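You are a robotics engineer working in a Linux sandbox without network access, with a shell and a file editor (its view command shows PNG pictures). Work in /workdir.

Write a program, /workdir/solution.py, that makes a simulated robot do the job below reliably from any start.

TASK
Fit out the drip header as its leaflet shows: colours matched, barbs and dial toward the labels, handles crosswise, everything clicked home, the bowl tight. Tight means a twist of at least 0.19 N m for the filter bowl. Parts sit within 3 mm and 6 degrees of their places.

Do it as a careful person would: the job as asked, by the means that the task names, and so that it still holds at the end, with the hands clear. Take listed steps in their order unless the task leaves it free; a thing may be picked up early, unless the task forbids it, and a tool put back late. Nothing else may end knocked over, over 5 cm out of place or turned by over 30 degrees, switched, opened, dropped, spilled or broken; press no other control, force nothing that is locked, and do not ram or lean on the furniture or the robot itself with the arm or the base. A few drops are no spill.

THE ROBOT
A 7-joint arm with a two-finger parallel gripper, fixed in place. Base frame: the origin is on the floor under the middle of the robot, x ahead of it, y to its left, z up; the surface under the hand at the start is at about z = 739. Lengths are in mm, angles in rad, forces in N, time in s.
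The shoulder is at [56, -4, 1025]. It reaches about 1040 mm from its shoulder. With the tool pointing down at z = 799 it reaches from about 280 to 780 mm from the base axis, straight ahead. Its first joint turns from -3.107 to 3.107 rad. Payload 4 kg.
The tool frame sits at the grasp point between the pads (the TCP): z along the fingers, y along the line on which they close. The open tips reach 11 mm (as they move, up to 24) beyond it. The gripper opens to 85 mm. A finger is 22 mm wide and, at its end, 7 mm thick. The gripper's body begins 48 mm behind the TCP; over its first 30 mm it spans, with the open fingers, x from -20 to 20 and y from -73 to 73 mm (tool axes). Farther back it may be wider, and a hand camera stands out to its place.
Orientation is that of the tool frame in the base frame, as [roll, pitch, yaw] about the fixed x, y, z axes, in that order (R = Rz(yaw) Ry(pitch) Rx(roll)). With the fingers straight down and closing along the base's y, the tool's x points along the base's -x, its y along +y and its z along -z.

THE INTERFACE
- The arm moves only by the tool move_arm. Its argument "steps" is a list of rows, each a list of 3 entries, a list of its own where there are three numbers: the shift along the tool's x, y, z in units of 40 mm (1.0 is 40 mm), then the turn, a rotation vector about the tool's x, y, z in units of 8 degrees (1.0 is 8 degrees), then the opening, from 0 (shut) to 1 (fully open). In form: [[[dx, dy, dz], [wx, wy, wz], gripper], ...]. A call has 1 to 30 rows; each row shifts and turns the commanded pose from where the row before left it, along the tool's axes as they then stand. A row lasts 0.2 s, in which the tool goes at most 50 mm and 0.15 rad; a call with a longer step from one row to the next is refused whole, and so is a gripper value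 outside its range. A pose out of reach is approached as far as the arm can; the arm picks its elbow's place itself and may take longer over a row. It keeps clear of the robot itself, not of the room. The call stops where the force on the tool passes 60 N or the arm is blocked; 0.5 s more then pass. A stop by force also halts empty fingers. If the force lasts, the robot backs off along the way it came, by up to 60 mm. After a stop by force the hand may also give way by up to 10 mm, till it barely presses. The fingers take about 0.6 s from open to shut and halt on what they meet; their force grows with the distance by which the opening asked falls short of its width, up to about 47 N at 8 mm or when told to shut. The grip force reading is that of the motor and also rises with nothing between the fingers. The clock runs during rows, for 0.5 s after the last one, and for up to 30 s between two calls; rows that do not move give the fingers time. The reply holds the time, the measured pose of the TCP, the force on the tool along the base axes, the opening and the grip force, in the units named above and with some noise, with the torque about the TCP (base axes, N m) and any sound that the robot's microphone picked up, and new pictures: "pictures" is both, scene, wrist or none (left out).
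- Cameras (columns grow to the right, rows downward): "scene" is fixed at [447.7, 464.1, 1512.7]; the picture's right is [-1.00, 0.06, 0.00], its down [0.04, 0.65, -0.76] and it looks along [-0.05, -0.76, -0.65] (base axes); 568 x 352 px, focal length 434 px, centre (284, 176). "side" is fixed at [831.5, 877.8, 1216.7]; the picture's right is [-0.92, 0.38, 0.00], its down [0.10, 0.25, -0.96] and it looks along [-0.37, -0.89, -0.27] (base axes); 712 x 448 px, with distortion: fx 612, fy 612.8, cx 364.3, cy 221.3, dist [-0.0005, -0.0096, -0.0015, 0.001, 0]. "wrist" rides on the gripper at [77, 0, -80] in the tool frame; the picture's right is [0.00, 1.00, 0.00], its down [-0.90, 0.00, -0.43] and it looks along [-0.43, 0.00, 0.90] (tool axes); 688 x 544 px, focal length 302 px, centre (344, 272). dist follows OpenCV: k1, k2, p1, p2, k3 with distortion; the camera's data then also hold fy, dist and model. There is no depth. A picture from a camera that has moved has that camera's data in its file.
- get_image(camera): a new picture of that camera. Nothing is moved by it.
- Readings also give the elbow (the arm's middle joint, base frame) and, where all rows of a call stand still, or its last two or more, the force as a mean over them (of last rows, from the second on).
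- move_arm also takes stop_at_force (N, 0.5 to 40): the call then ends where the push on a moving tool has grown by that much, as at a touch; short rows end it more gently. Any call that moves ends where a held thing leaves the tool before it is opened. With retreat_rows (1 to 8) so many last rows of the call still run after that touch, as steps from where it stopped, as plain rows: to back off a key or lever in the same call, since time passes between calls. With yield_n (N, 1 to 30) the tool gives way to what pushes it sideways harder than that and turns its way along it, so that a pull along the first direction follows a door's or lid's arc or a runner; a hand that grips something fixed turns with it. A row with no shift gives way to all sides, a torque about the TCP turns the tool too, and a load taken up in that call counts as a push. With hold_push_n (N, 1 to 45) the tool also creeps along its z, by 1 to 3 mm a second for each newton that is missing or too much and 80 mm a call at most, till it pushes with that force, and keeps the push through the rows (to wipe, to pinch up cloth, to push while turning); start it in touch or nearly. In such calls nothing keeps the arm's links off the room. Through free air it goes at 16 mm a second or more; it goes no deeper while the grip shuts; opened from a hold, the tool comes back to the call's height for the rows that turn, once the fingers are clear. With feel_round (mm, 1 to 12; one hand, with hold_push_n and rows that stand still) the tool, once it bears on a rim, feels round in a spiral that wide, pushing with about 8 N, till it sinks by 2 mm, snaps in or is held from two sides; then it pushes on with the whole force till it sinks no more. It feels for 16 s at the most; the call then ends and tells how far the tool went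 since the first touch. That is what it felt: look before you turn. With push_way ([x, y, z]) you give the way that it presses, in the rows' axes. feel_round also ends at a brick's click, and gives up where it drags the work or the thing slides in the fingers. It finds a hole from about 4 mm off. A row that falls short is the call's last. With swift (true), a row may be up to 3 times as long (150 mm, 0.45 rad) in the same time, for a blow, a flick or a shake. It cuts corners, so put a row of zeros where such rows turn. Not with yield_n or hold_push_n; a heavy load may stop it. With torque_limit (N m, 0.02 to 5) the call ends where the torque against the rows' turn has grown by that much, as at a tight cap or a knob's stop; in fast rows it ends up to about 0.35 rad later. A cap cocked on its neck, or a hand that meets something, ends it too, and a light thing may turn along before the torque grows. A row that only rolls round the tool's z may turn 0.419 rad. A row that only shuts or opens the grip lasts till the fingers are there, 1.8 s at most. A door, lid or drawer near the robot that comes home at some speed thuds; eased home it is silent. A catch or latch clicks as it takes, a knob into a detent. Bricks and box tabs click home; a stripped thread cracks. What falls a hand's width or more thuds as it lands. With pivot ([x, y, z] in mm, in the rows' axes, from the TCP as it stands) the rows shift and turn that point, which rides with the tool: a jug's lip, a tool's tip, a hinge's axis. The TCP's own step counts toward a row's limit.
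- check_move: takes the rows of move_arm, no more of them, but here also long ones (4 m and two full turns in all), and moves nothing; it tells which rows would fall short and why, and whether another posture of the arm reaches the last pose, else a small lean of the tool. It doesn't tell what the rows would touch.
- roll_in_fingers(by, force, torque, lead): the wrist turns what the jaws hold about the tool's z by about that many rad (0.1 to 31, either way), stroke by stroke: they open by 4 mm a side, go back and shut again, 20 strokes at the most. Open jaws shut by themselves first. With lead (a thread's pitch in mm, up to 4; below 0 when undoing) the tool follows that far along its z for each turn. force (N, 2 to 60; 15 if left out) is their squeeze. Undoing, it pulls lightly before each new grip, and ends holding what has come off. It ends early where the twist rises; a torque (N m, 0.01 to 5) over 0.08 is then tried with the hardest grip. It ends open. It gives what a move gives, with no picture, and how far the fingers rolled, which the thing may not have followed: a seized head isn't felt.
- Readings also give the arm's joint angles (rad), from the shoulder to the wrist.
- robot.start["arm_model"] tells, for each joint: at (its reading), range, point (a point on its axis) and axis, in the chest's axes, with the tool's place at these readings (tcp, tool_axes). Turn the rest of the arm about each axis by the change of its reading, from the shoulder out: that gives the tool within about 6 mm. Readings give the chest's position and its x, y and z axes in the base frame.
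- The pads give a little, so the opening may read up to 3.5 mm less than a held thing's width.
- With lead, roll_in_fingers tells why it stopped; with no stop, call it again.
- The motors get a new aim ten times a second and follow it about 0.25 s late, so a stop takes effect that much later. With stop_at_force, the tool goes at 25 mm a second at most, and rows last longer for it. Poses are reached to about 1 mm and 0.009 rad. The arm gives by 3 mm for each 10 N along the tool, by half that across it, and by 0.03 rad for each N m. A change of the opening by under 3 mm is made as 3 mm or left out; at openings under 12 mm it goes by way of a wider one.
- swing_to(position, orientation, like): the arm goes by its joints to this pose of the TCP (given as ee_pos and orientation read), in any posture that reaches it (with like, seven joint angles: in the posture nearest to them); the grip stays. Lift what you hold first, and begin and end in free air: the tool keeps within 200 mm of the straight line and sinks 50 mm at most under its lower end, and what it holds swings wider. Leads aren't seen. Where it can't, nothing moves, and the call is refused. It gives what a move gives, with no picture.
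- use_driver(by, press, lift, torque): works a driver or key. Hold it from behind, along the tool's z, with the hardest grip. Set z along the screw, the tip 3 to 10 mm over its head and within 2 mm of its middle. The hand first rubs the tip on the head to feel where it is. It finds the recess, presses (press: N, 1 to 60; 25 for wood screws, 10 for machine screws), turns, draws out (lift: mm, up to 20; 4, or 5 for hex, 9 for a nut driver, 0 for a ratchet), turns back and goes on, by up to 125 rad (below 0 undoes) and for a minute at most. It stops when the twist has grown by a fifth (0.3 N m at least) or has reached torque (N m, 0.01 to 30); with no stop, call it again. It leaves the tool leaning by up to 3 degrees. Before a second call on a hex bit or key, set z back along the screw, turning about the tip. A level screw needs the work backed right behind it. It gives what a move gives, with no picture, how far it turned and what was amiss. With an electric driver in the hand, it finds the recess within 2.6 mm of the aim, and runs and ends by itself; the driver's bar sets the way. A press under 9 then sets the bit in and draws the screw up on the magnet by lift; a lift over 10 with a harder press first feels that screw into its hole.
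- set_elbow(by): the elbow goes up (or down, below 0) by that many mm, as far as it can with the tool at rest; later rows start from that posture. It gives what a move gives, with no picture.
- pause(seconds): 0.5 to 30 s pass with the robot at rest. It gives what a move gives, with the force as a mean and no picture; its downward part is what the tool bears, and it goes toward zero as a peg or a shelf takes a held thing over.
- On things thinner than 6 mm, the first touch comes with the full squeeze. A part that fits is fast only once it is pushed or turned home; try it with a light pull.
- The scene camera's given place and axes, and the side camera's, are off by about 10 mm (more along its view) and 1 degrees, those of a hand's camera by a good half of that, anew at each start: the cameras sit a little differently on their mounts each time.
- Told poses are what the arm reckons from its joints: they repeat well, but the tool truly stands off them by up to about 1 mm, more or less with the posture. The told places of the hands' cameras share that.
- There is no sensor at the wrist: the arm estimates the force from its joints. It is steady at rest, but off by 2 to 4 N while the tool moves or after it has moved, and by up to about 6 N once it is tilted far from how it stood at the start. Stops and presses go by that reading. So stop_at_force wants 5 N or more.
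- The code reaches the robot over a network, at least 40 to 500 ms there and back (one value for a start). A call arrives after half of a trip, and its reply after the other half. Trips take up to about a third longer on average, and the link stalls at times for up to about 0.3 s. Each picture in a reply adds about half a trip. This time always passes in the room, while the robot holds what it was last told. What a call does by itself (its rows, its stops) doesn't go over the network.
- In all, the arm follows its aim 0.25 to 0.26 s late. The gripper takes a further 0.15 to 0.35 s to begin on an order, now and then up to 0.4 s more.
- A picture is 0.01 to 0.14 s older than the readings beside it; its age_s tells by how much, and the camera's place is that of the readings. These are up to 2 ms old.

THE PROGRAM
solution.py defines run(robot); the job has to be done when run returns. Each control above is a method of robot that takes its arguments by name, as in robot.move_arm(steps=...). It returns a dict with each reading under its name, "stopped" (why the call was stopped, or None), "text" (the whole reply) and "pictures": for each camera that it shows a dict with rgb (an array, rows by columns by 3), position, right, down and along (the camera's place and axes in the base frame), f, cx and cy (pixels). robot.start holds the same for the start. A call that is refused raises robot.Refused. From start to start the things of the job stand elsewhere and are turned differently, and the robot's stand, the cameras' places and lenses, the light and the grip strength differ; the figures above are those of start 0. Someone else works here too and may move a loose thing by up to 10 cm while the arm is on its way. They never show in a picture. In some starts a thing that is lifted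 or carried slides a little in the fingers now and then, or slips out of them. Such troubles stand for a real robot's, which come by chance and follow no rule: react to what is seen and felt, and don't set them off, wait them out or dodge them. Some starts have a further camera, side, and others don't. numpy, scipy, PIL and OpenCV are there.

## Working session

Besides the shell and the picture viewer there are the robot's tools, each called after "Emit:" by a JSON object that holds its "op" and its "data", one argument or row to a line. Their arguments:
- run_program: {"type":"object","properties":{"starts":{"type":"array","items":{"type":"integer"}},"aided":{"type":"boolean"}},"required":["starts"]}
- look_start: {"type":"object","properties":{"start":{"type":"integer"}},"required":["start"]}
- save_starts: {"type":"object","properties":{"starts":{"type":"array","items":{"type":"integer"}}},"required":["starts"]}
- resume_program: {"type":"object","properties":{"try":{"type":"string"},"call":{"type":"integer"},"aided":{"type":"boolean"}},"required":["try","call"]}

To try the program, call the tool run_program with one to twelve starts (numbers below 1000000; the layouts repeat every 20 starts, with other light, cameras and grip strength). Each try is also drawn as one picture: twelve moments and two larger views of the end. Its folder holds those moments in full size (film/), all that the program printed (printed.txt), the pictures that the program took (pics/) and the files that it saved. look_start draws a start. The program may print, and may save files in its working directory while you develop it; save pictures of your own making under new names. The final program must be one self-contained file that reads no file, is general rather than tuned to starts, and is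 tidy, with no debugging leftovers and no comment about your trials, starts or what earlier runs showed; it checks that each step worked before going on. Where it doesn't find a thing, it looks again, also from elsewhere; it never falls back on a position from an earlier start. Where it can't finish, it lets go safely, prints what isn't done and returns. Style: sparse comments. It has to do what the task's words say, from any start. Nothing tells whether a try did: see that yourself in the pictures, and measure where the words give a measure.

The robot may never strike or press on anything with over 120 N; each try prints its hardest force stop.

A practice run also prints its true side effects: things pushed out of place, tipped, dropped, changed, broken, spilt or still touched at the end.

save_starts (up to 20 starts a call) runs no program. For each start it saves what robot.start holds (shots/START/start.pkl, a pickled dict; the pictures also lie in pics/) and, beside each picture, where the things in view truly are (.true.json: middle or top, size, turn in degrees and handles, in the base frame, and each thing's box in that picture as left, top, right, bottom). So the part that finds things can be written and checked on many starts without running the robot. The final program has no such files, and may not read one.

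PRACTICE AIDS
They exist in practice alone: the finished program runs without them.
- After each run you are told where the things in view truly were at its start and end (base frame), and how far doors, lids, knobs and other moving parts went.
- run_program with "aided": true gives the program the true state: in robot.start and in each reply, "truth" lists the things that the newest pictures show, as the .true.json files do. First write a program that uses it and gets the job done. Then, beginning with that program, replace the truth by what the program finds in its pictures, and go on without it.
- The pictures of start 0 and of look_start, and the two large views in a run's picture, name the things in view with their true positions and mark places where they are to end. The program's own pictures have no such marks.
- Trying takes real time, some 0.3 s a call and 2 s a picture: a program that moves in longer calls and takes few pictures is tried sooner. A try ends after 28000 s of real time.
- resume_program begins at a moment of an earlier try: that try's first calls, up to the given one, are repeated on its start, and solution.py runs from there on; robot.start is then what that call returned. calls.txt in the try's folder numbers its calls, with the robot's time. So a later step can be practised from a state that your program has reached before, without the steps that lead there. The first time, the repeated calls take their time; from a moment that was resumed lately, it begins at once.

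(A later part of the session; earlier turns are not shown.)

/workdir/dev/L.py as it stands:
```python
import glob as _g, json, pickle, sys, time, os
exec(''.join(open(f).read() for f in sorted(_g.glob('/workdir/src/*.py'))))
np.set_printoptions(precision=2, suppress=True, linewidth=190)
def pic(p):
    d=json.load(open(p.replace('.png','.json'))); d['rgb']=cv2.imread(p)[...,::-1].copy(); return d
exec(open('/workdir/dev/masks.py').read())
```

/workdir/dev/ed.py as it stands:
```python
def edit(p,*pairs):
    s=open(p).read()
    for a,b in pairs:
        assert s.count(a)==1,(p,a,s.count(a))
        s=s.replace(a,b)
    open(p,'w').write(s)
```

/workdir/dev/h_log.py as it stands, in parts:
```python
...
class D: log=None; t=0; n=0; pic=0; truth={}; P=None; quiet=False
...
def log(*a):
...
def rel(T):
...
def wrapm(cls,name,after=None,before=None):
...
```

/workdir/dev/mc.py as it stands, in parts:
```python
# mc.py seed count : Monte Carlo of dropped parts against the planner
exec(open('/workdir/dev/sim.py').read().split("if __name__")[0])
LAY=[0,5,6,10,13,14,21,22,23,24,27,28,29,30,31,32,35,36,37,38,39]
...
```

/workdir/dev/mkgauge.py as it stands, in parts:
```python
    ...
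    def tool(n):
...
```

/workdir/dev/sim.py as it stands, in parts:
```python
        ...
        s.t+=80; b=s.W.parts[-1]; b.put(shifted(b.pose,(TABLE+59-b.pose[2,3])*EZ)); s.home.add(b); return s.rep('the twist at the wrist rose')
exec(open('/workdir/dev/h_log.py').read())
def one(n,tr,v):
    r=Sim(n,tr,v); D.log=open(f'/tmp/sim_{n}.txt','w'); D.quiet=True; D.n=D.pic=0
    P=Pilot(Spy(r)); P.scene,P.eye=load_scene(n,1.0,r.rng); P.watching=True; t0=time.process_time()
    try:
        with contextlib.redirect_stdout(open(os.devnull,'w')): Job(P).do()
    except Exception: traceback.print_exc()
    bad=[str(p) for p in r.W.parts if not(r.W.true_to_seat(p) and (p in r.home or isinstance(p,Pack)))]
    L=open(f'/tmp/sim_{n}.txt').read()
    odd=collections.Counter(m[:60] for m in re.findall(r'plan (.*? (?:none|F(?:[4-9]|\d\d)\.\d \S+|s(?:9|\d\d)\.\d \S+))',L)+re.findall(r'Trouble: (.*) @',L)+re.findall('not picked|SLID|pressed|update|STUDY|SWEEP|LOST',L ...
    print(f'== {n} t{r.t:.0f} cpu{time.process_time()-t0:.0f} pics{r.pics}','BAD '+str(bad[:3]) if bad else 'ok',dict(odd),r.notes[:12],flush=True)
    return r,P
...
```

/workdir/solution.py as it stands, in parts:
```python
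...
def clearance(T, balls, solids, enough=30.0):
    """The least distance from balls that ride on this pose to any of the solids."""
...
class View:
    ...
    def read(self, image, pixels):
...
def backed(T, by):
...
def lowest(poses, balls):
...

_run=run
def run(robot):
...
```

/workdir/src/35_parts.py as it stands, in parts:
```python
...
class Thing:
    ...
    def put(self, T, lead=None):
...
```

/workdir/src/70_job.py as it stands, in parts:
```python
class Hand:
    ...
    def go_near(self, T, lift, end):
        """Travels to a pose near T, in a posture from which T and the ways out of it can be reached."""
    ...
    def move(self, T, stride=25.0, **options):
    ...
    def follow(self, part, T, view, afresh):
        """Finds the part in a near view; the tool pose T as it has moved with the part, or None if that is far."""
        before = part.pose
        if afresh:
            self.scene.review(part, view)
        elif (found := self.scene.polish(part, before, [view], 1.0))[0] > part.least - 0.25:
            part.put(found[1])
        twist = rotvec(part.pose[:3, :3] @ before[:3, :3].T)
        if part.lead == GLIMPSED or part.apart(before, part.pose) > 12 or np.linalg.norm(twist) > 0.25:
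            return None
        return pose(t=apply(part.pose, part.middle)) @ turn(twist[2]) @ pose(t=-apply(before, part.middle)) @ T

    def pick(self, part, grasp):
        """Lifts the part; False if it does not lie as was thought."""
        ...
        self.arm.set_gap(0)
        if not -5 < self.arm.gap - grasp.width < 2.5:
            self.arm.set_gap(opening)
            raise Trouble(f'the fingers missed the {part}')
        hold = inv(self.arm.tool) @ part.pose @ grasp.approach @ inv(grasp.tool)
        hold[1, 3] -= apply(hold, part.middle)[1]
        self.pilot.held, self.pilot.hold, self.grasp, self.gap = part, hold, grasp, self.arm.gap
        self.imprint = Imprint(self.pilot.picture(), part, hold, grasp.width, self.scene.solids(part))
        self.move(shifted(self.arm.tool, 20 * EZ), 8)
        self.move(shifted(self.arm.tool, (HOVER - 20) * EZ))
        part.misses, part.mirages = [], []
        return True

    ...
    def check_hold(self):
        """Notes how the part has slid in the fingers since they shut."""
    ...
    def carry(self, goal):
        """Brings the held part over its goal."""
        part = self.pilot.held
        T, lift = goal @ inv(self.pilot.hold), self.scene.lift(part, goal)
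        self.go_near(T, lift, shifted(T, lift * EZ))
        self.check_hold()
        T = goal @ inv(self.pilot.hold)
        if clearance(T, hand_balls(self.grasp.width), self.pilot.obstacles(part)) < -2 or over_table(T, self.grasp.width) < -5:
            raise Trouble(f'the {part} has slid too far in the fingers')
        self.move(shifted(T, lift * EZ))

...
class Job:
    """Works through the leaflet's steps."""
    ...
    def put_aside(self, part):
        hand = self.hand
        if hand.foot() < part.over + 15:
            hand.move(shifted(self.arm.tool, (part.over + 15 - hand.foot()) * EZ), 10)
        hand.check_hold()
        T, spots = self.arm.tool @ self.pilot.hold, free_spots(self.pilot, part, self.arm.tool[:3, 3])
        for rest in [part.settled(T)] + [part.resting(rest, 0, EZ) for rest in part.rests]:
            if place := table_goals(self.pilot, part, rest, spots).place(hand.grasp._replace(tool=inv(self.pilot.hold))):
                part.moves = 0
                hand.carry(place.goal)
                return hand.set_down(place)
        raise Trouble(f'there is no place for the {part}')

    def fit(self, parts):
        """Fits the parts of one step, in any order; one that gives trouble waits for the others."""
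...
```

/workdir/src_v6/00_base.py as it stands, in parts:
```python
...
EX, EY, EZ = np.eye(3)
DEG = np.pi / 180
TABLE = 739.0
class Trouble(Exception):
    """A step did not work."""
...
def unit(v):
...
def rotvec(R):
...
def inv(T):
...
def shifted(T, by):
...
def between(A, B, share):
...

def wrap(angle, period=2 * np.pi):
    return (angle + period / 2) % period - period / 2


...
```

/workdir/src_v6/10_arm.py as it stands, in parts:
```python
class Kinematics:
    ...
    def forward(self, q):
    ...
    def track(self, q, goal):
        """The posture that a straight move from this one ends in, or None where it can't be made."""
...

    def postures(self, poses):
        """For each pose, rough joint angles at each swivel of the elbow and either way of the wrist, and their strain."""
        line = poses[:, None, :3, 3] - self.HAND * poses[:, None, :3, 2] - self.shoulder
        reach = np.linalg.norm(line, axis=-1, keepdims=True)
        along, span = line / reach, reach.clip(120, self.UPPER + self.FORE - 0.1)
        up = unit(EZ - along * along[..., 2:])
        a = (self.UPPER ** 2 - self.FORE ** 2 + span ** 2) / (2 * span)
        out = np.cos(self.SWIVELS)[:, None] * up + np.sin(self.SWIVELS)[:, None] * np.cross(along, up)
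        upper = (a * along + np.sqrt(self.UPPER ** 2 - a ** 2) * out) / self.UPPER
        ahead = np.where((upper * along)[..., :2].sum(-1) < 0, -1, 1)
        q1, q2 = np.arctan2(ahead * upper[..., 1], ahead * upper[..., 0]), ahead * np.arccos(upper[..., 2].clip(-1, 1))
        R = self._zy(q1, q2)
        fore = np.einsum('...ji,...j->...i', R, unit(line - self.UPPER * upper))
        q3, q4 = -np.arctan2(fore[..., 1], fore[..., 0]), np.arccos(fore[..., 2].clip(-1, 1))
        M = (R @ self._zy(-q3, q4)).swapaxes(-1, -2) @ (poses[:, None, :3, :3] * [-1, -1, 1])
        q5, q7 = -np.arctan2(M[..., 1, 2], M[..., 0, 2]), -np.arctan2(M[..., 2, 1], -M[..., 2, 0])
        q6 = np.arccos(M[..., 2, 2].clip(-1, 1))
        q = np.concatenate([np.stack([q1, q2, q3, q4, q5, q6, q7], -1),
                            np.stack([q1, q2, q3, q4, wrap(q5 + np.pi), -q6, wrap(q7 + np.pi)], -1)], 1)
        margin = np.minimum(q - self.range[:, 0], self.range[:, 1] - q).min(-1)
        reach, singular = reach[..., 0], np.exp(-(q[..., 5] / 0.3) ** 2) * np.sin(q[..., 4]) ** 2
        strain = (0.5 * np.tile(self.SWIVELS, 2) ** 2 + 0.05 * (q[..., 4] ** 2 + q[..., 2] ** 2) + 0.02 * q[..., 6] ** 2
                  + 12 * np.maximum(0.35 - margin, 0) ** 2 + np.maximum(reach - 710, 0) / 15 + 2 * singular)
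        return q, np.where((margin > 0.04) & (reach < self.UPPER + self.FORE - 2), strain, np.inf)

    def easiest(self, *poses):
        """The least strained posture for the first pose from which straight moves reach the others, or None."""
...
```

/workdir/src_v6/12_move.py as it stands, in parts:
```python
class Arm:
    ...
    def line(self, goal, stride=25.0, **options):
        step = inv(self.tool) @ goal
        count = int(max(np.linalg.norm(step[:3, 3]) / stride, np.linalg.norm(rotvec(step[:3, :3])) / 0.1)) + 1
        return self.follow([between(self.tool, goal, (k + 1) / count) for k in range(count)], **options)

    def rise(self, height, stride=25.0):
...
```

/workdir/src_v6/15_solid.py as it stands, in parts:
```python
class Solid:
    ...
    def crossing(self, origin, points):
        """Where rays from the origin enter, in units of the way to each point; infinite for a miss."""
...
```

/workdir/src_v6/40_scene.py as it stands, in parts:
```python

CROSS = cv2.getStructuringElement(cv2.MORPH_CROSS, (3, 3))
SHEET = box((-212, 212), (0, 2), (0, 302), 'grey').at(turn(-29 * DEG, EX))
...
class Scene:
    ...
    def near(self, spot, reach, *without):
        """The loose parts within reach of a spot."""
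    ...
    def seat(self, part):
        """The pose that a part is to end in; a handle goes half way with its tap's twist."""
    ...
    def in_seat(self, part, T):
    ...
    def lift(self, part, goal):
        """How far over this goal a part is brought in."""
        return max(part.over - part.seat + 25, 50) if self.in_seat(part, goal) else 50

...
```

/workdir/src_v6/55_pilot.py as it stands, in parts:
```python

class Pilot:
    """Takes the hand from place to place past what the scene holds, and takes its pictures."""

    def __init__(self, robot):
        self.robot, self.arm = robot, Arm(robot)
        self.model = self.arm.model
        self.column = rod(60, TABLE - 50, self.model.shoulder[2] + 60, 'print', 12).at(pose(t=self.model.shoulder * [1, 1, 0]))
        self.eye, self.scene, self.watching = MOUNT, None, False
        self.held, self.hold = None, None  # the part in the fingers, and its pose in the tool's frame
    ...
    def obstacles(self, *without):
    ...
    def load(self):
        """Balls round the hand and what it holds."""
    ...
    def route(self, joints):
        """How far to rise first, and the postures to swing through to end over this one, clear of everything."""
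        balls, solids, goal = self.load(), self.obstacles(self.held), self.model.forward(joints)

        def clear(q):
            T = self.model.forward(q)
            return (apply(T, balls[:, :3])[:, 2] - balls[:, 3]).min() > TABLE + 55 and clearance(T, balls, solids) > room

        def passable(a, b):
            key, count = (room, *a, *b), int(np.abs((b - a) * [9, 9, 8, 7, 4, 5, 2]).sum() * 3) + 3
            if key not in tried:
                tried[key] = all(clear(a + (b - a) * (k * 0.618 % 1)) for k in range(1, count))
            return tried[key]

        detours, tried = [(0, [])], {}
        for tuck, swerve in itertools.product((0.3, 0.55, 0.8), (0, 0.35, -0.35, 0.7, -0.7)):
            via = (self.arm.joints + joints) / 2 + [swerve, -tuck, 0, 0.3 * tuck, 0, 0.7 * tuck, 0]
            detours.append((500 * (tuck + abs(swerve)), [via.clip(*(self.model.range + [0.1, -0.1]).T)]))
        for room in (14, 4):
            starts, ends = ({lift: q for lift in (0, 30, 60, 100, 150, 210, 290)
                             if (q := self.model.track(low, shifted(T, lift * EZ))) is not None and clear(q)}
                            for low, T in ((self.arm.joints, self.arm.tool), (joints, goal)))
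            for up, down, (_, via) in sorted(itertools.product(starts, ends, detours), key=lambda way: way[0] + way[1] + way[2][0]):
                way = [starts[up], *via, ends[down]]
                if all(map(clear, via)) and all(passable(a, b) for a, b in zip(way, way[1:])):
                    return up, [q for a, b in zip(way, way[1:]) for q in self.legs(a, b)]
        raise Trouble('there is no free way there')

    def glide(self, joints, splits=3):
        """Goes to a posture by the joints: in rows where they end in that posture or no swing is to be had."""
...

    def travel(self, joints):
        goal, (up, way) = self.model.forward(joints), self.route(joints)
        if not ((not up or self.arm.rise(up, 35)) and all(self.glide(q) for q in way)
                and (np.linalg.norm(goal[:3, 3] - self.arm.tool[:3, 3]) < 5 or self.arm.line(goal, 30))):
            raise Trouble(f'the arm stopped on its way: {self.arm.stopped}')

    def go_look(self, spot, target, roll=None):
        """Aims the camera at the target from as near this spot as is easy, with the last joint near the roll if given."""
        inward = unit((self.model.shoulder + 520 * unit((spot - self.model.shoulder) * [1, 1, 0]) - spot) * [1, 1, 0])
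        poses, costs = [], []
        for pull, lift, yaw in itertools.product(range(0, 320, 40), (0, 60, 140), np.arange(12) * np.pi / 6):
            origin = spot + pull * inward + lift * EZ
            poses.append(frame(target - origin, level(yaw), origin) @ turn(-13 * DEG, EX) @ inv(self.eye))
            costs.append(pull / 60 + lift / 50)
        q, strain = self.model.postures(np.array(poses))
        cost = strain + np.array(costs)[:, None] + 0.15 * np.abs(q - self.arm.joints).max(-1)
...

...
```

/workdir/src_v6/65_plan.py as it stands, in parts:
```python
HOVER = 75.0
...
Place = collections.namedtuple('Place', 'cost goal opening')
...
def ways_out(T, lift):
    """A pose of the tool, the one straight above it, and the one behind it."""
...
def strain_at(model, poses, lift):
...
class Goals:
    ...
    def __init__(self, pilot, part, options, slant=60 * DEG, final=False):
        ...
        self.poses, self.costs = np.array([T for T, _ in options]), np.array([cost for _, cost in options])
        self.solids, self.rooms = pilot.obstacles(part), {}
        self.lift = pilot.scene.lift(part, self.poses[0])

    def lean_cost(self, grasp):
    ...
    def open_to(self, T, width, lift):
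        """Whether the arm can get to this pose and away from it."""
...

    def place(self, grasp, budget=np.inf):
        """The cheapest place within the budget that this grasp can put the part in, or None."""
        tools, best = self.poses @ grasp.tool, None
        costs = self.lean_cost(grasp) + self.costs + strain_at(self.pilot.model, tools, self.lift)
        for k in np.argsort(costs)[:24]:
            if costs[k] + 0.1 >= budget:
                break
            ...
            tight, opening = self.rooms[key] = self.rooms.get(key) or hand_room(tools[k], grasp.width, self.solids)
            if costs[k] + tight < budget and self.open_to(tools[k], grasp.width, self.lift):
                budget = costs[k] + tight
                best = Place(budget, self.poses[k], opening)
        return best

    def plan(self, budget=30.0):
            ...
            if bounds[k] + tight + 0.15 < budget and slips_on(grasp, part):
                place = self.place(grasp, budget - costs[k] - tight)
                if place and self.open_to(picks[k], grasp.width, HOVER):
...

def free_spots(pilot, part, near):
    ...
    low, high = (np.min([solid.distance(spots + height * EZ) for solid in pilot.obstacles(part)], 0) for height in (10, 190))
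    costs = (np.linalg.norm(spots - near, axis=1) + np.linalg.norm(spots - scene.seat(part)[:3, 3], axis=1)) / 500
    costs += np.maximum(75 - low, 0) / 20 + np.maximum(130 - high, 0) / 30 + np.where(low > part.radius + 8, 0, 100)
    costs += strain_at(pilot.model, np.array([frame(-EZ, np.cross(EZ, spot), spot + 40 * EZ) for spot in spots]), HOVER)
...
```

```bash
cd /workdir && rm -rf src_v6 && cp -r src src_v6 && python3 dev/build.py && cp solution.py dev/solution_v6_clean.py && cat > /tmp/e3.py <<'EOF'
exec(open('/workdir/dev/ed.py').read())
edit('/workdir/src/00_base.py',('''def wrap(angle''','''def straight(A, B, stride=25.0):
    """The poses, one for each row, of a straight move from A to B."""
    step = inv(A) @ B
    count = int(max(np.linalg.norm(step[:3, 3]) / stride, np.linalg.norm(rotvec(step[:3, :3])) / 0.1)) + 1
    return [between(A, B, (k + 1) / count) for k in range(count)]


def wrap(angle'''))
edit('/workdir/src/12_move.py',('''        step = inv(self.tool) @ goal
        count = int(max(np.linalg.norm(step[:3, 3]) / stride, np.linalg.norm(rotvec(step[:3, :3])) / 0.1)) + 1
        return self.follow([between(self.tool, goal, (k + 1) / count) for k in range(count)], **options)
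''','''        return self.follow(straight(self.tool, goal, stride), **options)
'''))
edit('/workdir/src/10_arm.py',('''    def postures(self, poses):''','''    def passes(self, q, poses):
        """Whether the arm gets from this posture through these rows, smoothly and well within its range."""
        for T in poses:
            before, q = q, self.track(q, T)
            if q is None or np.abs(q - before).max() > 0.35 or (np.abs(q - self.range.T) < 0.1).any():
                return False
        return True

    def postures(self, poses):'''))
edit('/workdir/src/55_pilot.py',('''    def go_look(self''','''    def low_way(self, goal):
        """The rows of a direct way to this pose, each no higher than it takes to pass the things on the table."""
        balls, solids, floors = self.load(), self.obstacles(self.held), []
        poses = [self.arm.tool, *straight(self.arm.tool, goal, 18)]
        for T in poses:
            lifts = TABLE + LIFT - lowest(T, balls) + np.arange(0, 300, 10)
            floors.append(T[2, 3] + next((lift for lift in lifts if clearance(shifted(T, lift * EZ), balls, solids) > 14), 1000))
        floors, rows = np.maximum(floors, [goal[2, 3] if T is poses[-1] else 0 for T in poses]), np.arange(len(poses))
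        heights = (floors - 10 * np.maximum(np.abs(rows - rows[:, None]) - 1, 0)).max(1)
        poses = [shifted(T, (height - T[2, 3]) * EZ) for T, height in zip(poses, heights)]
        return straight(self.arm.tool, poses[0], 18) + poses[1:] + straight(poses[-1], goal, 18)

    def go_look(self'''),
('''class Pilot:''','''class Pilot:'''))
edit('/workdir/src/40_scene.py',('''if self.in_seat(part, goal) else 50''','''if self.in_seat(part, goal) else LIFT'''),
('''CROSS = cv2''','''LIFT = 20.0
CROSS = cv2'''))
edit('/workdir/src/70_job.py',('''        self.move(shifted(self.arm.tool, 20 * EZ), 8)
        self.move(shifted(self.arm.tool, (HOVER - 20) * EZ))
''','''        self.move(shifted(self.arm.tool, LIFT * EZ), 8)
'''),
('''        self.go_near(T, lift, shifted(T, lift * EZ))
        self.check_hold()
''','''        way = self.pilot.low_way(shifted(T, lift * EZ))
        if not self.model.passes(self.arm.joints, way + straight(way[-1], T) + straight(T, backed(T, HOVER))):
            self.go_near(T, lift, shifted(T, lift * EZ))
        elif not self.arm.follow(way):
            raise Trouble(f'the arm stopped on its way: {self.arm.stopped}')
        self.check_hold()
'''))
edit('/workdir/src/65_plan.py',('''    def place(self, grasp, budget=np.inf):
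        """The cheapest place within the budget that this grasp can put the part in, or None."""
        tools, best = self.poses @ grasp.tool, None
        costs = self.lean_cost(grasp) + self.costs + strain_at(self.pilot.model, tools, self.lift)
''','''    def detour(self, pick, T):
        """The cost of having to swing high from the pick to this pose, where the arm can't go there directly."""
        model, start, end = self.pilot.model, shifted(pick, LIFT * EZ), shifted(T, self.lift * EZ)
        joints = model.easiest(*ways_out(pick, HOVER))
        way = straight(start, end, 40) + straight(end, T) + straight(T, backed(T, HOVER))
        return 0.0 if joints is not None and model.passes(joints, [start, *way]) else 1.5

    def place(self, grasp, pick, budget=np.inf):
        """The cheapest place within the budget that this grasp can put the part in, or None."""
        tools, best = self.poses @ grasp.tool, None
        costs = self.lean_cost(grasp) + self.costs + strain_at(self.pilot.model, tools, self.lift)
        costs += 0.15 * (3 - np.einsum('kij,ij->k', tools[:, :3, :3], pick[:3, :3]))
'''),
('''            if costs[k] + tight < budget and self.open_to(tools[k], grasp.width, self.lift):
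                budget = costs[k] + tight
                best = Place(budget, self.poses[k], opening)
''','''            cost = costs[k] + tight
            if cost < budget and self.open_to(tools[k], grasp.width, self.lift) and (cost := cost + self.detour(pick, tools[k])) < budget:
                best, budget = Place(cost, self.poses[k], opening), cost
'''),
('''self.place(grasp, budget - costs[k] - tight)''','''self.place(grasp, picks[k], budget - costs[k] - tight)'''))
edit('/workdir/src/70_job.py',('''.place(hand.grasp._replace(tool=inv(self.pilot.hold))):''','''.place(hand.grasp._replace(tool=inv(self.pilot.hold)), self.arm.tool):'''))
EOF
python3 /tmp/e3.py && cat >> dev/h_log.py <<'EOF'
def a_low(self,x,b,goal):
    balls=self.load(); low=[lowest(T,balls)-TABLE for T in x]; D.low=f'rows {len(x)} low {np.median(low):.0f}/{max(low):.0f} turn {np.linalg.norm(rotvec((inv(x[0])@x[-1])[:3,:3]))/DEG:.0f} far {np.linalg.norm((x[0]-x[-1])[:2,3]):.0f}'; log('  way',D.low)
if hasattr(Pilot,'low_way'): wrapm(Pilot,'low_way',a_low)
wrapm(Pilot,'travel',before=lambda self,j:self.held and log('  HIGH',self.held))
EOF
python3 - <<'EOF'
s=open('/workdir/dev/h_log.py').read()
a=s.index("_run=run"); b=s.index("def a_low")
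open('/workdir/dev/h_log.py','w').write(s[:a]+s[b:]+s[a:b])
EOF
sed -i "s/'not picked|SLID|/'HIGH .*|not picked|SLID|/" dev/sim.py; export OMP_NUM_THREADS=1; (timeout 560 python3 dev/sim.py 0 6 > /tmp/a.txt 2>&1 &); timeout 560 python3 dev/sim.py 5 10; sleep 5; cat /tmp/a.txt; grep -E "plan|way|HIGH" /tmp/sim_5.txt | cut -c1-120
```

```text
== 5 t1160 cpu109 pics149 ok {'pressed': 10, 'HIGH gauge': 1} ['hand hits red tap | -1.3 t 342', 'hand hits green tap | -1.3 t 423', 'hand hits yellow tap | -1.3 t 501', 'hand hits blue tap | -1.3 t 590']
== 10 t1102 cpu97 pics149 ok {'pressed': 10} ['hand hits red tap | -1.3 t 328', 'hand hits green tap | -1.3 t 407', 'hand hits yellow tap | -1.3 t 488', 'hand hits blue tap | -1.3 t 566']
== 0 t1124 cpu102 pics149 ok {'pressed': 10, 'HIGH blue tap': 1} ['hand hits red tap | -1.3 t 348', 'hand hits green tap | -1.3 t 422', 'hand hits yellow tap | -1.3 t 506', 'hand hits blue tap | -1.3 t 588']
== 6 t1097 cpu99 pics145 ok {'pressed': 10, 'SLID': 1, 'HIGH yellow tap': 1} ['hand hits red tap | -1.3 t 349', 'hand hits green tap | -1.3 t 424', 'hand hits yellow tap | -1.3 t 503', 'hand hits blue tap | -1.3 t 582']
  plan red cartridge F2.9 0/0 w14 tcp[ 0.   0.  45.9] open32 up1.00 cpu1.4
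  way rows 20 low 90/108 turn 13 far 243
  plan green cartridge F1.6 0/0 w14 tcp[ 0.   0.  45.9] open32 up1.00 cpu1.4
  way rows 26 low 75/108 turn 1 far 405
  plan yellow cartridge F1.6 0/0 w14 tcp[ 0.   0.  45.9] open32 up1.00 cpu1.3
  way rows 21 low 50/108 turn 2 far 324
  plan blue cartridge F2.1 0/0 w14 tcp[ 0.   0.  45.9] open32 up1.00 cpu1.8
  way rows 17 low 50/108 turn 1 far 249
  plan red tap s5.8 22/68 w34 tcp[16.2  0.2 26.7] open52 up0.01 cpu0.8
  way rows 24 low 77/102 turn 107 far 238
  plan red tap F1.5 0/0 w34 tcp[ 0.   0.  30.5] open52 up1.00 cpu0.9
  way rows 31 low 40/116 turn 165 far 161
  plan green tap s4.6 37/52 w34 tcp[13.4  3.6 33.7] open52 up0.01 cpu0.9
  way rows 26 low 67/100 turn 105 far 432
  plan green tap F1.8 0/0 w34 tcp[ 0.  0. 37.] open52 up1.00 cpu0.9
  way rows 31 low 30/116 turn 164 far 180
  plan yellow tap s5.1 37/52 w34 tcp[13.3  4.1 33.7] open52 up0.01 cpu1.0
  way rows 23 low 21/22 turn 119 far 114
  plan yellow tap F1.2 0/0 w34 tcp[ 0.  0. 37.] open52 up1.00 cpu0.6
  way rows 14 low 85/116 turn 16 far 193
  plan blue tap s5.4 38/52 w34 tcp[13.4  3.8 30.7] open52 up-0.02 cpu0.8
  way rows 23 low 70/111 turn 107 far 284
  plan blue tap F1.8 0/0 w34 tcp[ 0.  0. 37.] open52 up1.00 cpu0.8
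  way rows 32 low 60/116 turn 166 far 186
  plan red handle F1.8 0/0 w16 tcp[ 0.   0.  28.9] open34 up1.00 cpu0.3
  way rows 24 low 125/161 turn 46 far 363
  plan green handle F1.8 0/0 w16 tcp[ 0.   0.  28.9] open34 up1.00 cpu0.3
  way rows 24 low 140/161 turn 40 far 340
  plan yellow handle s5.5 45/45 w16 tcp[13.2  0.  28.1] open34 up1.00 cpu0.2
  way rows 14 low 20/20 turn 0 far 214
  plan yellow handle F1.8 0/0 w16 tcp[ 0.   0.  28.9] open34 up1.00 cpu0.2
  way rows 19 low 130/161 turn 73 far 209
  plan blue handle F1.8 0/0 w16 tcp[ 0.   0.  28.9] open34 up1.00 cpu0.2
  way rows 17 low 110/161 turn 24 far 206
  plan gauge s8.2 0/0 w45 tcp[ 0.  15.2 47.5] open63 up0.01 cpu14.0
  way rows 8 low 20/20 turn 31 far 35
  plan gauge s7.3 60/30 w45 tcp[ 0.  12.1 57.1] open63 up0.00 cpu1.8
  way rows 19 low 46/107 turn 94 far 193
  HIGH gauge
  plan gauge F0.8 0/0 w22 tcp[ 0.   0.  61.2] open40 up1.00 cpu0.4
  plan spine F0.4 0/0 w15 tcp[ 0.   0.  53.6] open33 up1.00 cpu0.6
  way rows 15 low 70/108 turn 1 far 203
  plan disc pack F1.5 15/15 w36 tcp[-3.1  0.8 49.7] open54 up1.00 cpu0.9
  way rows 18 low 125/175 turn 13 far 206
  plan bowl s5.1 35/60 w50 tcp[-2.3  8.6 55.3] open68 up-0.04 cpu1.8
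  way rows 31 low 120/153 turn 113 far 285
  plan bowl F0.6 0/0 w50 tcp[ 0.   0.  71.4] open68 up1.00 cpu0.7
  way rows 18 low 135/175 turn 0 far 180Traceback (most recent call last):
  File "<stdin>", line 2, in <module>
ValueError: substring not found
```

```bash
cd /workdir && cat > /tmp/e4.py <<'EOF'
exec(open('/workdir/dev/ed.py').read())
edit('/workdir/src/65_plan.py',
('''    costs = (np.linalg.norm(spots - near, axis=1) + np.linalg.norm(spots - scene.seat(part)[:3, 3], axis=1)) / 500
''','''    costs = np.linalg.norm(spots - near, axis=1) / 400 + np.linalg.norm(spots - scene.seat(part)[:3, 3], axis=1) / 700
    costs += 1.2 * (scene.fixed[0].crossing(np.array([*near[:2], TABLE + 8]), spots + 8 * EZ) < 1)
'''),
('''        model, start, end = self.pilot.model, shifted(pick, LIFT * EZ), shifted(T, self.lift * EZ)
        joints = model.easiest(*ways_out(pick, HOVER))
        way = straight(start, end, 40) + straight(end, T) + straight(T, backed(T, HOVER))
        return 0.0 if joints is not None and model.passes(joints, [start, *way]) else 1.5
''','''        model, start, end = self.pilot.model, shifted(pick, LIFT * EZ), shifted(T, self.lift * EZ)
        if self.patience and (joints := model.easiest(*ways_out(pick, HOVER))) is not None:
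            if model.passes(joints, [start, *straight(start, end, 40), *straight(end, T), *straight(T, backed(T, HOVER))]):
                return 0.0
            self.patience -= 1
        return 1.5 if self.patience else 0.75
'''),
('''self.solids, self.rooms = pilot.obstacles(part), {}''','''self.solids, self.rooms, self.patience = pilot.obstacles(part), {}, 40'''))
EOF
python3 /tmp/e4.py; cat src/15_solid.py | sed -n 1,50p;  export OMP_NUM_THREADS=1; (timeout 560 python3 dev/sim.py 0 6 13 > /tmp/a.txt 2>&1 &); timeout 560 python3 dev/sim.py 5 10 14; sleep 5; cat /tmp/a.txt; grep -hE "plan|way|HIGH" /tmp/sim_{0,5,6,10,13,14}.txt | grep -A2 -E "plan.* s[0-9]" | grep -vE "^--| F[0-9]" | sed -E 's/w[0-9]+ tcp.*open[0-9]+//' | paste -sd' ' | sed 's/ plan/\nplan/g' | cut -c1-130
```

```text
class Solid:
    """A convex piece of one colour, kept as its corners and its face planes."""

    def __init__(self, corners, colour, planes=None):
        self.corners, self.colour = np.asarray(corners, float), colour
        self.planes = np.unique(ConvexHull(self.corners).equations.round(5), axis=0) if planes is None else planes
        self.middle = (self.corners.max(0) + self.corners.min(0)) / 2
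        self.radius = np.linalg.norm(self.corners - self.middle, axis=1).max()

    def at(self, T):
        return Solid(apply(T, self.corners), self.colour, self.planes @ inv(T))

    def distance(self, points):
        """Never more than the true distance; below zero inside."""
        return (points @ self.planes[:, :3].T + self.planes[:, 3]).max(-1)

    def may_hide(self, points, origin):
        return (np.vstack([points, origin]) @ self.planes[:, :3].T + self.planes[:, 3]).min(0).max() < -2

    def crossing(self, origin, points):
        """Where rays from the origin enter, in units of the way to each point; infinite for a miss."""
        slope = (points - origin) @ self.planes[:, :3].T
        height = self.planes[:, :3] @ origin + self.planes[:, 3]
        t = -height / np.where(np.abs(slope) < 1e-9, 1e-9, slope)
        enter, leave = np.where(slope < 0, t, 0).max(1), np.where(slope >= 0, t, np.inf).min(1)
        return np.where(enter < leave, enter, np.inf)


def box(x, y, z, colour):
    return Solid(list(itertools.product(x, y, z)), colour)


def lathe(profile, colour, sides=24, phase=0.0):
    """The solid swept by (radius, height) pairs round the z axis."""
    angles = phase + np.arange(sides) * 2 * np.pi / sides
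    return Solid([(r * np.cos(a), r * np.sin(a), z) for r, z in profile for a in angles], colour)


def rod(radius, low, high, colour, sides=24, phase=0.0):
    return lathe([(radius, low), (radius, high)], colour, sides, phase)


def placed(solids, T):
    return [solid.at(T) for solid in solids]


def middle_of(solids):
    return max(solids, key=lambda solid: solid.radius).middle
== 5 t1158 cpu78 pics149 ok {'pressed': 10, 'HIGH gauge': 1} ['hand hits red tap | -1.3 t 342', 'hand hits green tap | -1.3 t 430', 'hand hits yellow tap | -1.3 t 508', 'hand hits blue tap | -1.3 t 589']
== 10 t967 cpu78 pics143 BAD ['bowl'] {'there is no free way there': 1, 'pressed': 9, 'STUDY': 1, 'LOST': 1} ['hand hits red tap | -1.3 t 328', 'hand hits green tap | -1.3 t 407', 'hand hits yellow tap | -1.3 t 488', 'hand hits blue tap | -1.3 t 566']
== 14 t1185 cpu98 pics157 ok {'pressed': 10} ['hand hits red tap | -0.5 t 390', 'hand hits green tap | -1.3 t 470', 'hand hits yellow tap | -1.3 t 554', 'hand hits blue tap | -1.3 t 633']
== 0 t1125 cpu81 pics149 ok {'pressed': 10, 'HIGH blue tap': 1} ['hand hits red tap | -1.3 t 348', 'hand hits green tap | -1.3 t 425', 'hand hits yellow tap | -1.3 t 509', 'hand hits blue tap | -1.3 t 590']
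== 6 t1095 cpu74 pics145 ok {'pressed': 10, 'SLID': 1} ['hand hits red tap | -1.3 t 352', 'hand hits green tap | -1.3 t 427', 'hand hits yellow tap | -1.3 t 501', 'hand hits blue tap | -1.3 t 581']
 
plan green cartridge s4.1 30/30  up1.00 cpu1.3   way rows 22 low 30/40 turn 30 far 355  
plan red tap s6.7 24/68  up-0.02 cpu1.3   way rows 19 low 21/23 turn 96 far 55  
plan green tap s4.6 52/38  up0.01 cpu0.6   way rows 20 low 21/22 turn 103 far 154  
plan yellow tap s6.6 28/68  up-0.02 cpu1.4   way rows 23 low 23/41 turn 94 far 363  
plan blue tap s5.1 44/45  up0.02 cpu0.6   way rows 18 low 21/23 turn 89 far 25   HIGH blue tap  
plan gauge s6.4 47/45  up-0.97 cpu0.8   way rows 24 low 33/81 turn 104 far 118  
plan gauge s4.9 45/30  up0.26 cpu0.8   way rows 16 low 56/107 turn 75 far 175  
plan bowl s6.1 31/60  up-0.02 cpu1.5   way rows 21 low 29/90 turn 91 far 124  
plan red tap s6.5 22/68  up0.01 cpu1.6   way rows 24 low 77/102 turn 107 far 238  
plan green tap s4.7 52/38  up0.01 cpu0.6   way rows 23 low 29/41 turn 90 far 374  
plan yellow tap s5.1 37/52  up0.01 cpu0.8   way rows 23 low 21/22 turn 119 far 114  
plan blue tap s5.6 38/52  up-0.02 cpu0.6   way rows 33 low 32/41 turn 177 far 310  
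plan yellow handle s5.5 45/45  up1.00 cpu0.3   way rows 14 low 20/20 turn 0 far 214  
plan gauge s8.2 0/0  up0.01 cpu3.4   way rows 8 low 20/20 turn 31 far 10  
plan gauge s7.2 60/30  up0.00 cpu1.0   way rows 19 low 44/107 turn 94 far 202   HIGH gauge  
plan bowl s5.2 35/60  up-0.04 cpu1.1   way rows 26 low 45/103 turn 113 far 360  
plan red tap s6.2 20/68  up0.04 cpu1.2   way rows 22 low 41/71 turn 103 far 270  
plan green tap s4.7 52/38  up0.00 cpu0.6   way rows 18 low 21/23 turn 91 far 14  
plan yellow tap s5.6 23/68  up-0.01 cpu0.6   way rows 27 low 21/22 turn 142 far 77  
plan blue tap s6.3 29/68  up-0.04 cpu1.0   way rows 21 low 21/23 turn 105 far 67  
plan gauge s8.2 1/0  up-0.00 cpu1.9   way rows 9 low 20/20 turn 39 far 61  
plan gauge s7.0 60/30  up0.00 cpu1.3   way rows 26 low 91/113 turn 98 far 365  
plan bowl s4.6 39/52  up-0.03 cpu3.9   way rows 23 low 22/24 turn 116 far 54  
plan red tap s4.6 45/45  up0.00 cpu0.4   way rows 18 low 21/23 turn 91 far 95  
plan green tap s4.9 53/38  up-0.00 cpu0.8   way rows 18 low 22/31 turn 89 far 174  
plan yellow tap s6.9 22/75  up-0.03 cpu1.0   way rows 19 low 22/23 turn 93 far 52  
plan blue tap s4.7 46/45  up-0.01 cpu0.5   way rows 19 low 21/23 turn 94 far 22  
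plan gauge s8.5 11/8  up0.04 cpu1.7   way rows 17 low 20/30 turn 84 far 75  
plan gauge s8.5 60/30  up0.00 cpu2.8   way rows 21 low 100/122 turn 94 far 199  
plan bowl s7.0 13/13  up-0.04 cpu1.3   way rows 28 low 60/100 turn 30 far 461  
plan bowl s4.5 47/45  up-0.03 cpu1.5   way rows 19 low 23/26 turn 92 far 11  
plan red tap s7.4 29/30  up-0.01 cpu1.7   way rows 10 low 20/20 turn 38 far 136  
plan red tap s4.8 45/45  up0.00 cpu0.8   way rows 32 low 20/21 turn 170 far 27  
plan green tap s4.6 45/45  up0.00 cpu0.7   way rows 18 low 21/23 turn 91 far 136  
plan yellow tap s5.9 41/52  up-0.01 cpu1.2   way rows 18 low 22/33 turn 90 far 66  
plan blue tap s7.1 5/14  up0.04 cpu2.3   way rows 16 low 50/60 turn 21 far 247  
plan blue tap s4.6 45/45  up0.00 cpu0.7   way rows 22 low 21/22 turn 112 far 20  
plan gauge s8.1 1/0  up0.02 cpu5.4   way rows 4 low 20/20 turn 9 far 26  
plan gauge s8.8 52/44  up0.00 cpu5.5   way rows 25 low 32/108 turn 129 far 175   HIGH gauge  
plan red cartridge s5.4 15/15  up1.00 cpu2.6   way rows 14 low 45/70 turn 0 far 163  
plan red tap s8.1 16/12  up-0.07 cpu2.6   way rows 21 low 20/30 turn 105 far 107  
plan red tap s5.2 37/52  up0.00 cpu0.9   way rows 28 low 21/22 turn 148 far 12  
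plan green tap s4.6 44/45  up0.02 cpu0.7   way rows 18 low 21/23 turn 89 far 14  
plan yellow tap s5.3 46/45  up-0.01 cpu1.0   way rows 19 low 22/50 turn 92 far 223  
plan blue tap s4.9 38/52  up-0.01 cpu0.7   way rows 18 low 33/42 turn 91 far 255  
plan green handle s5.5 45/45  up1.00 cpu0.2   way rows 17 low 20/20 turn 30 far 252  
plan gauge s8.3 1/0  up-0.02 cpu2.6   way rows 14 low 20/30 turn 66 far 56  
plan gauge s7.2 60/30  up0.00 cpu1.2   way rows 19 low 57/108 turn 94 far 222  
plan bowl s5.6 9/82  up-0.02 cpu1.1   way rows 22 low 48/64 turn 106 far 139
```

```bash
cd /workdir && awk '/^## bowl/{f=1} f' /tmp/sim_10.txt | cut -c1-260 | head -30; grep -B3 -A8 "plan yellow handle s5.5" /tmp/sim_5.txt | cut -c1-200
```

```text
## bowl c566 t909 pic135 cpu143
  plan bowl s7.0 13/13 w50 tcp[-1.  14.7 60.1] open68 up-0.04 cpu1.3
  hover pic136 moved [-0.7  1.1 -0.1] apart 1.3 score 1.02 [err [ 0.1 -0.  -0.1] true [ 43.2 101.8  26.9] yaw -133 tilt 92] 
  down pic137 moved [-0.1  0.  -0. ] apart 0.2 score 0.93 [err [-0.   0.  -0.1] true [ 43.2 101.8  26.9] yaw -133 tilt 92] 
  picked gap 48.8 edges 285
  way rows 28 low 60/100 turn 30 far 461
  hold pic139  [err [-0.   0.  -0.1] true [503.6  56.7  47.4] yaw -103 tilt 92]
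    c579 t929 ('stop_at_force', 7) foot [555.6  44.3  28.6] F [0 0 0] gap 48.8 
  let go -0.4
## bowl c582 t933 pic139 cpu146
  plan bowl s4.5 47/45 w50 tcp[-0.5  7.2 71.2] open68 up-0.03 cpu1.5
  hover pic140 moved [ 0.  -0.  -0.2] apart 0.2 score 1.02 [err [-0.   0.   0.1] true [503.6  56.7  26.9] yaw -103 tilt 92] 
  down pic141 moved [ 0.1 -0.  -0. ] apart 0.1 score 1.03 [err [0.  0.  0.1] true [503.6  56.7  26.9] yaw -103 tilt 92] 
  picked gap 48.8 edges 287
  way rows 19 low 23/26 turn 92 far 11
  hold pic143  [err [ 0.1 -0.  -0. ] true [489.9  60.   73.6] yaw -120 tilt 0]
    c597 t963 ('stop_at_force', 7) foot [490.   60.    0.1] F [0 0 0] gap 48.8 
  let go -0.0
## bowl c600 t967 pic143 cpu150
  plan bowl F1.7 15/15 w50 tcp[ 1.9  1.9 80.3] open68 up1.00 cpu1.3
  TROUBLE Trouble: there is no free way there @ ['new', 'advance', 'carry_out', 'new', 'pick', 'go_near', 'new', 'travel', 'route']
## bowl c600 t967 pic143 cpu152
  STUDY bowl pic144-143 t967 cpu1 0.00>0.00 LOST [err [  0.1  -0.  -20. ] true [489.9  60.   73.6] yaw -120 tilt 0]
  TROUBLE Stuck: the bowl is nowhere to be seen @ ['new', 'advance', 'find']
## bowl c600 t967 pic143 cpu154
  TROUBLE Stuck: the bowl is nowhere to be seen @ ['new', 'advance', 'find']
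## bowl c600 t967 pic143 cpu155
  TROUBLE Stuck: the bowl is nowhere to be seen @ ['new', 'advance', 'find']
  measure pic90 0.92 [196.    0.  111.5] rv[  -0.    0. -180.] [err [-0.   0.   0.4] true [196.    0.  119.6] yaw -180 tilt 0]
  -> green handle home True fitted True
## yellow handle c405 t671 pic90 cpu52
  plan yellow handle s5.5 45/45 w16 tcp[13.2  0.  28.1] open34 up1.00 cpu0.3
  hover pic91 moved [-1.8 -0.2 -0. ] apart 1.8 score 0.93 [err [-0.1  0.  -0. ] true [576.6 240.1   8.6] yaw -73 tilt 0] 
  down pic92 moved [0.  0.1 0. ] apart 0.1 score 0.94 [err [-0.   0.1  0. ] true [576.6 240.1   8.6] yaw -73 tilt 0] 
  picked gap 14.8 edges 197
  way rows 14 low 20/20 turn 0 far 214
  hold pic94  [err [-0.   0.1  0. ] true [460.   59.9  28.6] yaw -73 tilt 0]
    c418 t694 ('stop_at_force', 7) foot [460.   60.    0.1] F [0 0 0] gap 14.8 
  let go 0.0
## yellow handle c421 t698 pic94 cpu54
```

```bash
cd /workdir && cat > /tmp/t10.py <<'EOF'
import sys; sys.argv=['x']
__name__='x'
exec(open('/workdir/dev/sim.py').read())
def do(self):
    for p in self.scene.parts[:-1]:
        for sc in (self.scene,self.pilot.robot.r.W):
            q=sc.parts[self.scene.parts.index(p)]; q.put(sc.seat(q)); q.home=q.fitted=True
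    self.fit(self.scene.parts[-1:])
Job.do=do
r,P=one(10,False,False)
print(open('/tmp/sim_10.txt').read()[-900:])
print(P.arm.joints.round(2),rel(P.arm.tool),P.model.postures(P.arm.tool[None])[1].min())
balls,solids=P.load(),P.obstacles()
for lift in (0,30,60,100,150,210,290):
    q=P.model.track(P.arm.joints,shifted(P.arm.tool,lift*EZ)); T=shifted(P.arm.tool,lift*EZ)
    print(lift,None if q is None else np.round(q,2).tolist(),lowest(T,balls)-TABLE,[(s.colour,round(c,1)) for s in solids if (c:=clearance(T,balls,[s]))<15])
EOF
OMP_NUM_THREADS=1 python3 /tmp/t10.py
```

```text
== 10 t205 cpu12 pics14 BAD ['red cartridge', 'green cartridge', 'yellow cartridge'] {'pressed': 1} []
53.6] yaw -121 tilt 0] 
  down pic10 moved [-0. -0. -0.] apart 0.1 score 0.94 [err [-0. -0. -0.] true [489.8  60.1  53.6] yaw -121 tilt 0] 
  picked gap 48.8 edges 269
  way rows 34 low 150/175 turn 17 far 493
  hold pic12  [err [ 0. -0.  0.] true [ -0.    0.  228.5] yaw -105 tilt 0]
    c52 t97 ('stop_at_force', 8) foot [ 0.  -0.  67.1] F [0 0 0] gap 48.8 
  in foot 67.0
    c53 t99 ('hold_push_n', 5) foot [ 0.  -0.  67.1] F [0 0 0] gap 48.8 
  let go 0.1
  measure pic14 0.96 [-0.  -0.  67.2] rv[  -0.   -0. -105.] [err [-0.  0.  0.] true [  0.    0.  120.6] yaw -105 tilt 0]
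## bowl c58 t104 pic14 cpu12
    c61 t188 ('torque', 0.45) tcp [  1.3  -1.  159.9] F [0 0 0] gap 72.0 
    c69 t201 ('hold_push_n', 15) tcp [  2.   -1.6 189.1] F [0 0 0] gap 0.0 
    c70 t203 ('hold_push_n', 5) tcp [  2.   -1.6 189.1] F [0 0 0] gap 0.0 
  pressed foot 59.0 click False
  -> bowl home True fitted True

[ 0.9  1.1 -0.1  0.3  0.1  1.7  0.1] [  2.   -1.6 239.1] rv[ -45.2 -168.5   -3.8] 1.1587855397089109
0 [0.87, 1.07, -0.1, 0.31, 0.09, 1.66, 0.15] 213.44870950695588 []
30 None 243.44870950695588 []
60 None 273.44870950695577 []
100 None 313.44870950695577 []
150 None 363.44870950695577 []
210 None 423.44870950695577 []
290 None 503.44870950695577 []
```

```bash
cd /workdir && sed -i '/^def do/,/^Job.do=do/d' /tmp/t10.py && OMP_NUM_THREADS=1 python3 /tmp/t10.py | tail -9
```

```text
[-1.   1.  -1.   1.8 -0.1  0.6 -1.6] [545.5  36.1 124.3] rv[-155.3   31.7   64.4] 0.06441534548297971
0 [-1.04, 0.98, -0.97, 1.82, -0.06, 0.59, -1.56] 104.34687928600044 [('print', np.float64(2.7))]
30 [-1.05, 0.92, -1.0, 1.8, -0.08, 0.64, -1.58] 134.34687928600044 [('print', np.float64(2.7))]
60 [-1.07, 0.87, -1.03, 1.78, -0.11, 0.71, -1.61] 164.34687928600044 [('print', np.float64(2.7))]
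100 [-1.09, 0.8, -1.06, 1.74, -0.13, 0.79, -1.64] 204.34687928600044 [('print', np.float64(2.7))]
150 [-1.11, 0.72, -1.1, 1.67, -0.17, 0.91, -1.69] 254.34687928600044 [('print', np.float64(2.7))]
210 [-1.13, 0.65, -1.14, 1.56, -0.2, 1.05, -1.74] 314.34687928600033 [('print', np.float64(2.7))]
290 [-1.12, 0.57, -1.17, 1.37, -0.23, 1.25, -1.84] 394.34687928600033 [('print', np.float64(2.7))]
```

```bash
cd /workdir && cat > /tmp/e5.py <<'EOF'
exec(open('/workdir/dev/ed.py').read())
edit('/workdir/src/55_pilot.py',
('''    def travel(self, joints):
        goal, (up, way) = self.model.forward(joints), self.route(joints)
''','''    def edge_away(self):
        """Takes the hand a little way from what it has come close to."""
        balls, solids, start = self.load(), self.obstacles(self.held), self.arm.tool
        poses = [shifted(start, 30 * unit(way)) for way in itertools.product((-1, 0, 1), (-1, 0, 1), (0, 1))]
        poses = [T for T in poses if self.model.track(self.arm.joints, T) is not None]
        if poses and clearance(start, balls, solids) < 14:
            self.arm.line(max(poses, key=lambda T: sum(clearance(between(start, T, k / 3), balls, solids) for k in (1, 2, 3))), 10)

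    def travel(self, joints):
        if not (route := self.route(joints)):
            self.edge_away()
        if not (route := route or self.route(joints)):
            raise Trouble('there is no free way there')
        goal, (up, way) = self.model.forward(joints), route
'''),
('''        raise Trouble('there is no free way there')

    def glide''','''        return None

    def glide'''),
('''"""How far to rise first, and the postures to swing through to end over this one, clear of everything."""''','''"""How far to rise first, and the postures to swing through to end over this one, clear of everything; or None."""'''))
EOF
python3 /tmp/e5.py; echo "wrapm(Pilot,'edge_away',before=lambda self:log('  EDGE',clearance(self.arm.tool,self.load(),self.obstacles(self.held))))" >> dev/h_log.py; sed -i "s/'HIGH .\*|not picked/'EDGE|HIGH .*|not picked/; s/r.notes\[:12\]/[x for x in r.notes if not re.match(r'hand hits \\\\w+ tap . -[01]',x)][:12]/" dev/sim.py; export OMP_NUM_THREADS=1; (python3 dev/sim.py 21 22 23 24 27 28 29 30 > /tmp/a.txt 2>&1 &); (python3 dev/sim.py 10 31 32 35 36 37 38 39 > /tmp/b.txt 2>&1 &) ; sleep 575; cat /tmp/a.txt /tmp/b.txt
```

```text
== 21 t1097 cpu63 pics145 ok {'pressed': 10} []
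== 22 t1108 cpu80 pics149 ok {'pressed': 10} []
== 23 t1142 cpu94 pics153 ok {'pressed': 10} []
== 24 t1100 cpu87 pics149 ok {'pressed': 10, 'HIGH blue tap': 1, 'HIGH gauge': 1} []
== 27 t1121 cpu88 pics149 ok {'pressed': 10} []
== 28 t1087 cpu65 pics145 ok {'pressed': 10, 'HIGH red tap': 1} []
== 29 t1235 cpu77 pics165 ok {'pressed': 10, 'HIGH gauge': 1} []
== 10 t1110 cpu68 pics149 ok {'pressed': 10, 'EDGE': 1} []
== 31 t1111 cpu83 pics145 ok {'SLID': 1, 'pressed': 10, 'HIGH yellow tap': 1, 'HIGH gauge': 1} []
== 32 t1202 cpu95 pics161 ok {'red handle F5.0 15/15': 1, 'pressed': 10, 'not picked': 1, 'STUDY': 1} []
== 35 t1151 cpu87 pics153 ok {'SLID': 2, 'pressed': 10} []
== 36 t1183 cpu103 pics159 ok {'the yellow cartridge has slid too far in the fingers': 1, 'pressed': 10, 'SLID': 2, 'HIGH gauge': 1} []
== 37 t1095 cpu67 pics145 ok {'green handle F5.0 15/15': 1, 'pressed': 10, 'HIGH yellow cartridge': 1, 'SLID': 1} []
== 38 t1078 cpu60 pics141 ok {'SLID': 3, 'pressed': 10} []
```

```bash
cd /workdir && sleep 60; cat /tmp/a.txt /tmp/b.txt | grep -E "== (30|39)"; grep -B8 -A14 "slid too far" /tmp/sim_36.txt | cut -c1-200; grep -h -B1 SLID /tmp/sim_{31,35,37,38}.txt | cut -c1-150
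```

```text
== 30 t1103 cpu76 pics149 ok {'pressed': 10} []
  -> green cartridge home True fitted True
## yellow cartridge c79 t133 pic12 cpu343
  plan yellow cartridge F3.0 15/15 w14 tcp[-3.4  3.4 45. ] open32 up1.00 cpu2.5
  hover pic13 moved [-0.1  0.1 -0. ] apart 0.1 score 0.94 [err [ 0.  0. -0.] true [325.2 179.2  16. ] yaw 135 tilt 0] 
  down pic14 moved [-0.  -0.1 -0. ] apart 0.1 score 0.94 [err [-0.  -0.1 -0. ] true [325.2 179.2  16. ] yaw 135 tilt 0] 
  picked gap 12.8 edges 137
  way rows 14 low 65/108 turn 4 far 190
  hold pic16 SLID [  8.3   0.  -13.8] [0.  5.7 0. ] [err [-0.   4.3 15.5] true [260.   -0.1 124.4] yaw 139 tilt 0]
  TROUBLE Trouble: the yellow cartridge has slid too far in the fingers @ ['new', 'advance', 'carry_out', 'carry']
  hold pic17 SLID [  8.3   0.  -13.8] [0.  5.7 0. ] [err [-0.   4.3 15.5] true [260.   -0.1 124.4] yaw 139 tilt 0]
  way rows 17 low 50/107 turn 31 far 227
  hold pic18  [err [-0.  -0.1  0. ] true [ 397.1 -185.1   21.1] yaw 109 tilt 6]
    c95 t155 ('stop_at_force', 7) foot [ 400. -180.    0.] F [0 0 0] gap 12.8 
  let go 0.0
## blue cartridge c98 t159 pic18 cpu348
  plan blue cartridge F2.5 0/0 w14 tcp[ 0.   0.  45.9] open32 up1.00 cpu2.8
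  hover pic19 moved [-0.1  0.2 -0. ] apart 0.2 score 0.93 [err [-0.  -0.2 -0. ] true [634.4  -6.2  16. ] yaw 134 tilt 0] 
  down pic20 moved [-0.   0.2 -0. ] apart 0.2 score 0.94 [err [-0.1 -0.  -0. ] true [634.4  -6.2  16. ] yaw 134 tilt 0] 
  picked gap 12.8 edges 146
  way rows 20 low 33/108 turn 1 far 310
  hold pic22  [err [-0. -0. -0.] true [324.1  -0.2 124.5] yaw 133 tilt 0]
    c112 t184 ('stop_at_force', 16) foot [324.  -0.  59.] F [0 0 0] gap 12.8 
  in foot 59.0
  way rows 21 low 50/108 turn 1 far 323
  hold pic4 SLID [ 1.3  0.  -1.8] [ 0.   5.7 -0. ] [err [0.  0.8 2.1] true [132.3  -0.2 124.5] yaw 91 tilt 0]
--
  way rows 29 low 20/108 turn 2 far 464
  hold pic4 SLID [0. 0. 1.] [0. 0. 0.] [err [-0.1  0.3 -1. ] true [132.3  -0.2 124.5] yaw 90 tilt 0]
--
  way rows 29 low 50/108 turn 0 far 469
  hold pic10 SLID [0. 0. 1.] [0. 0. 0.] [err [ 0.   0.2 -1. ] true [196.2  -0.2 124.5] yaw 90 tilt 0]
--
  HIGH yellow cartridge
  hold pic16 SLID [1. 0. 0.] [0. 0. 0.] [err [0.  1.  0.3] true [260.   -0.  124.5] yaw 75 tilt 0]
--
  way rows 22 low 90/109 turn 0 far 344
  hold pic4 SLID [ 1.3 -0.  -0.1] [-0.   5.7 -0. ] [err [0.  1.3 0.1] true [132.    0.  124.5] yaw 90 tilt 0]
--
  way rows 25 low 40/109 turn 1 far 392
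  hold pic16 SLID [ 1.3 -0.  -0.1] [-0.   5.7 -0. ] [err [-0.   1.3  0.1] true [260.2  -0.2 124.5] yaw 91 tilt 0]
--
  way rows 17 low 50/109 turn 1 far 236
  hold pic22 SLID [ 0.7 -0.  -0. ] [ 0.   2.9 -0. ] [err [-0.   0.7  0. ] true [324.2  -0.2 124.4] yaw 91 tilt 0]
```

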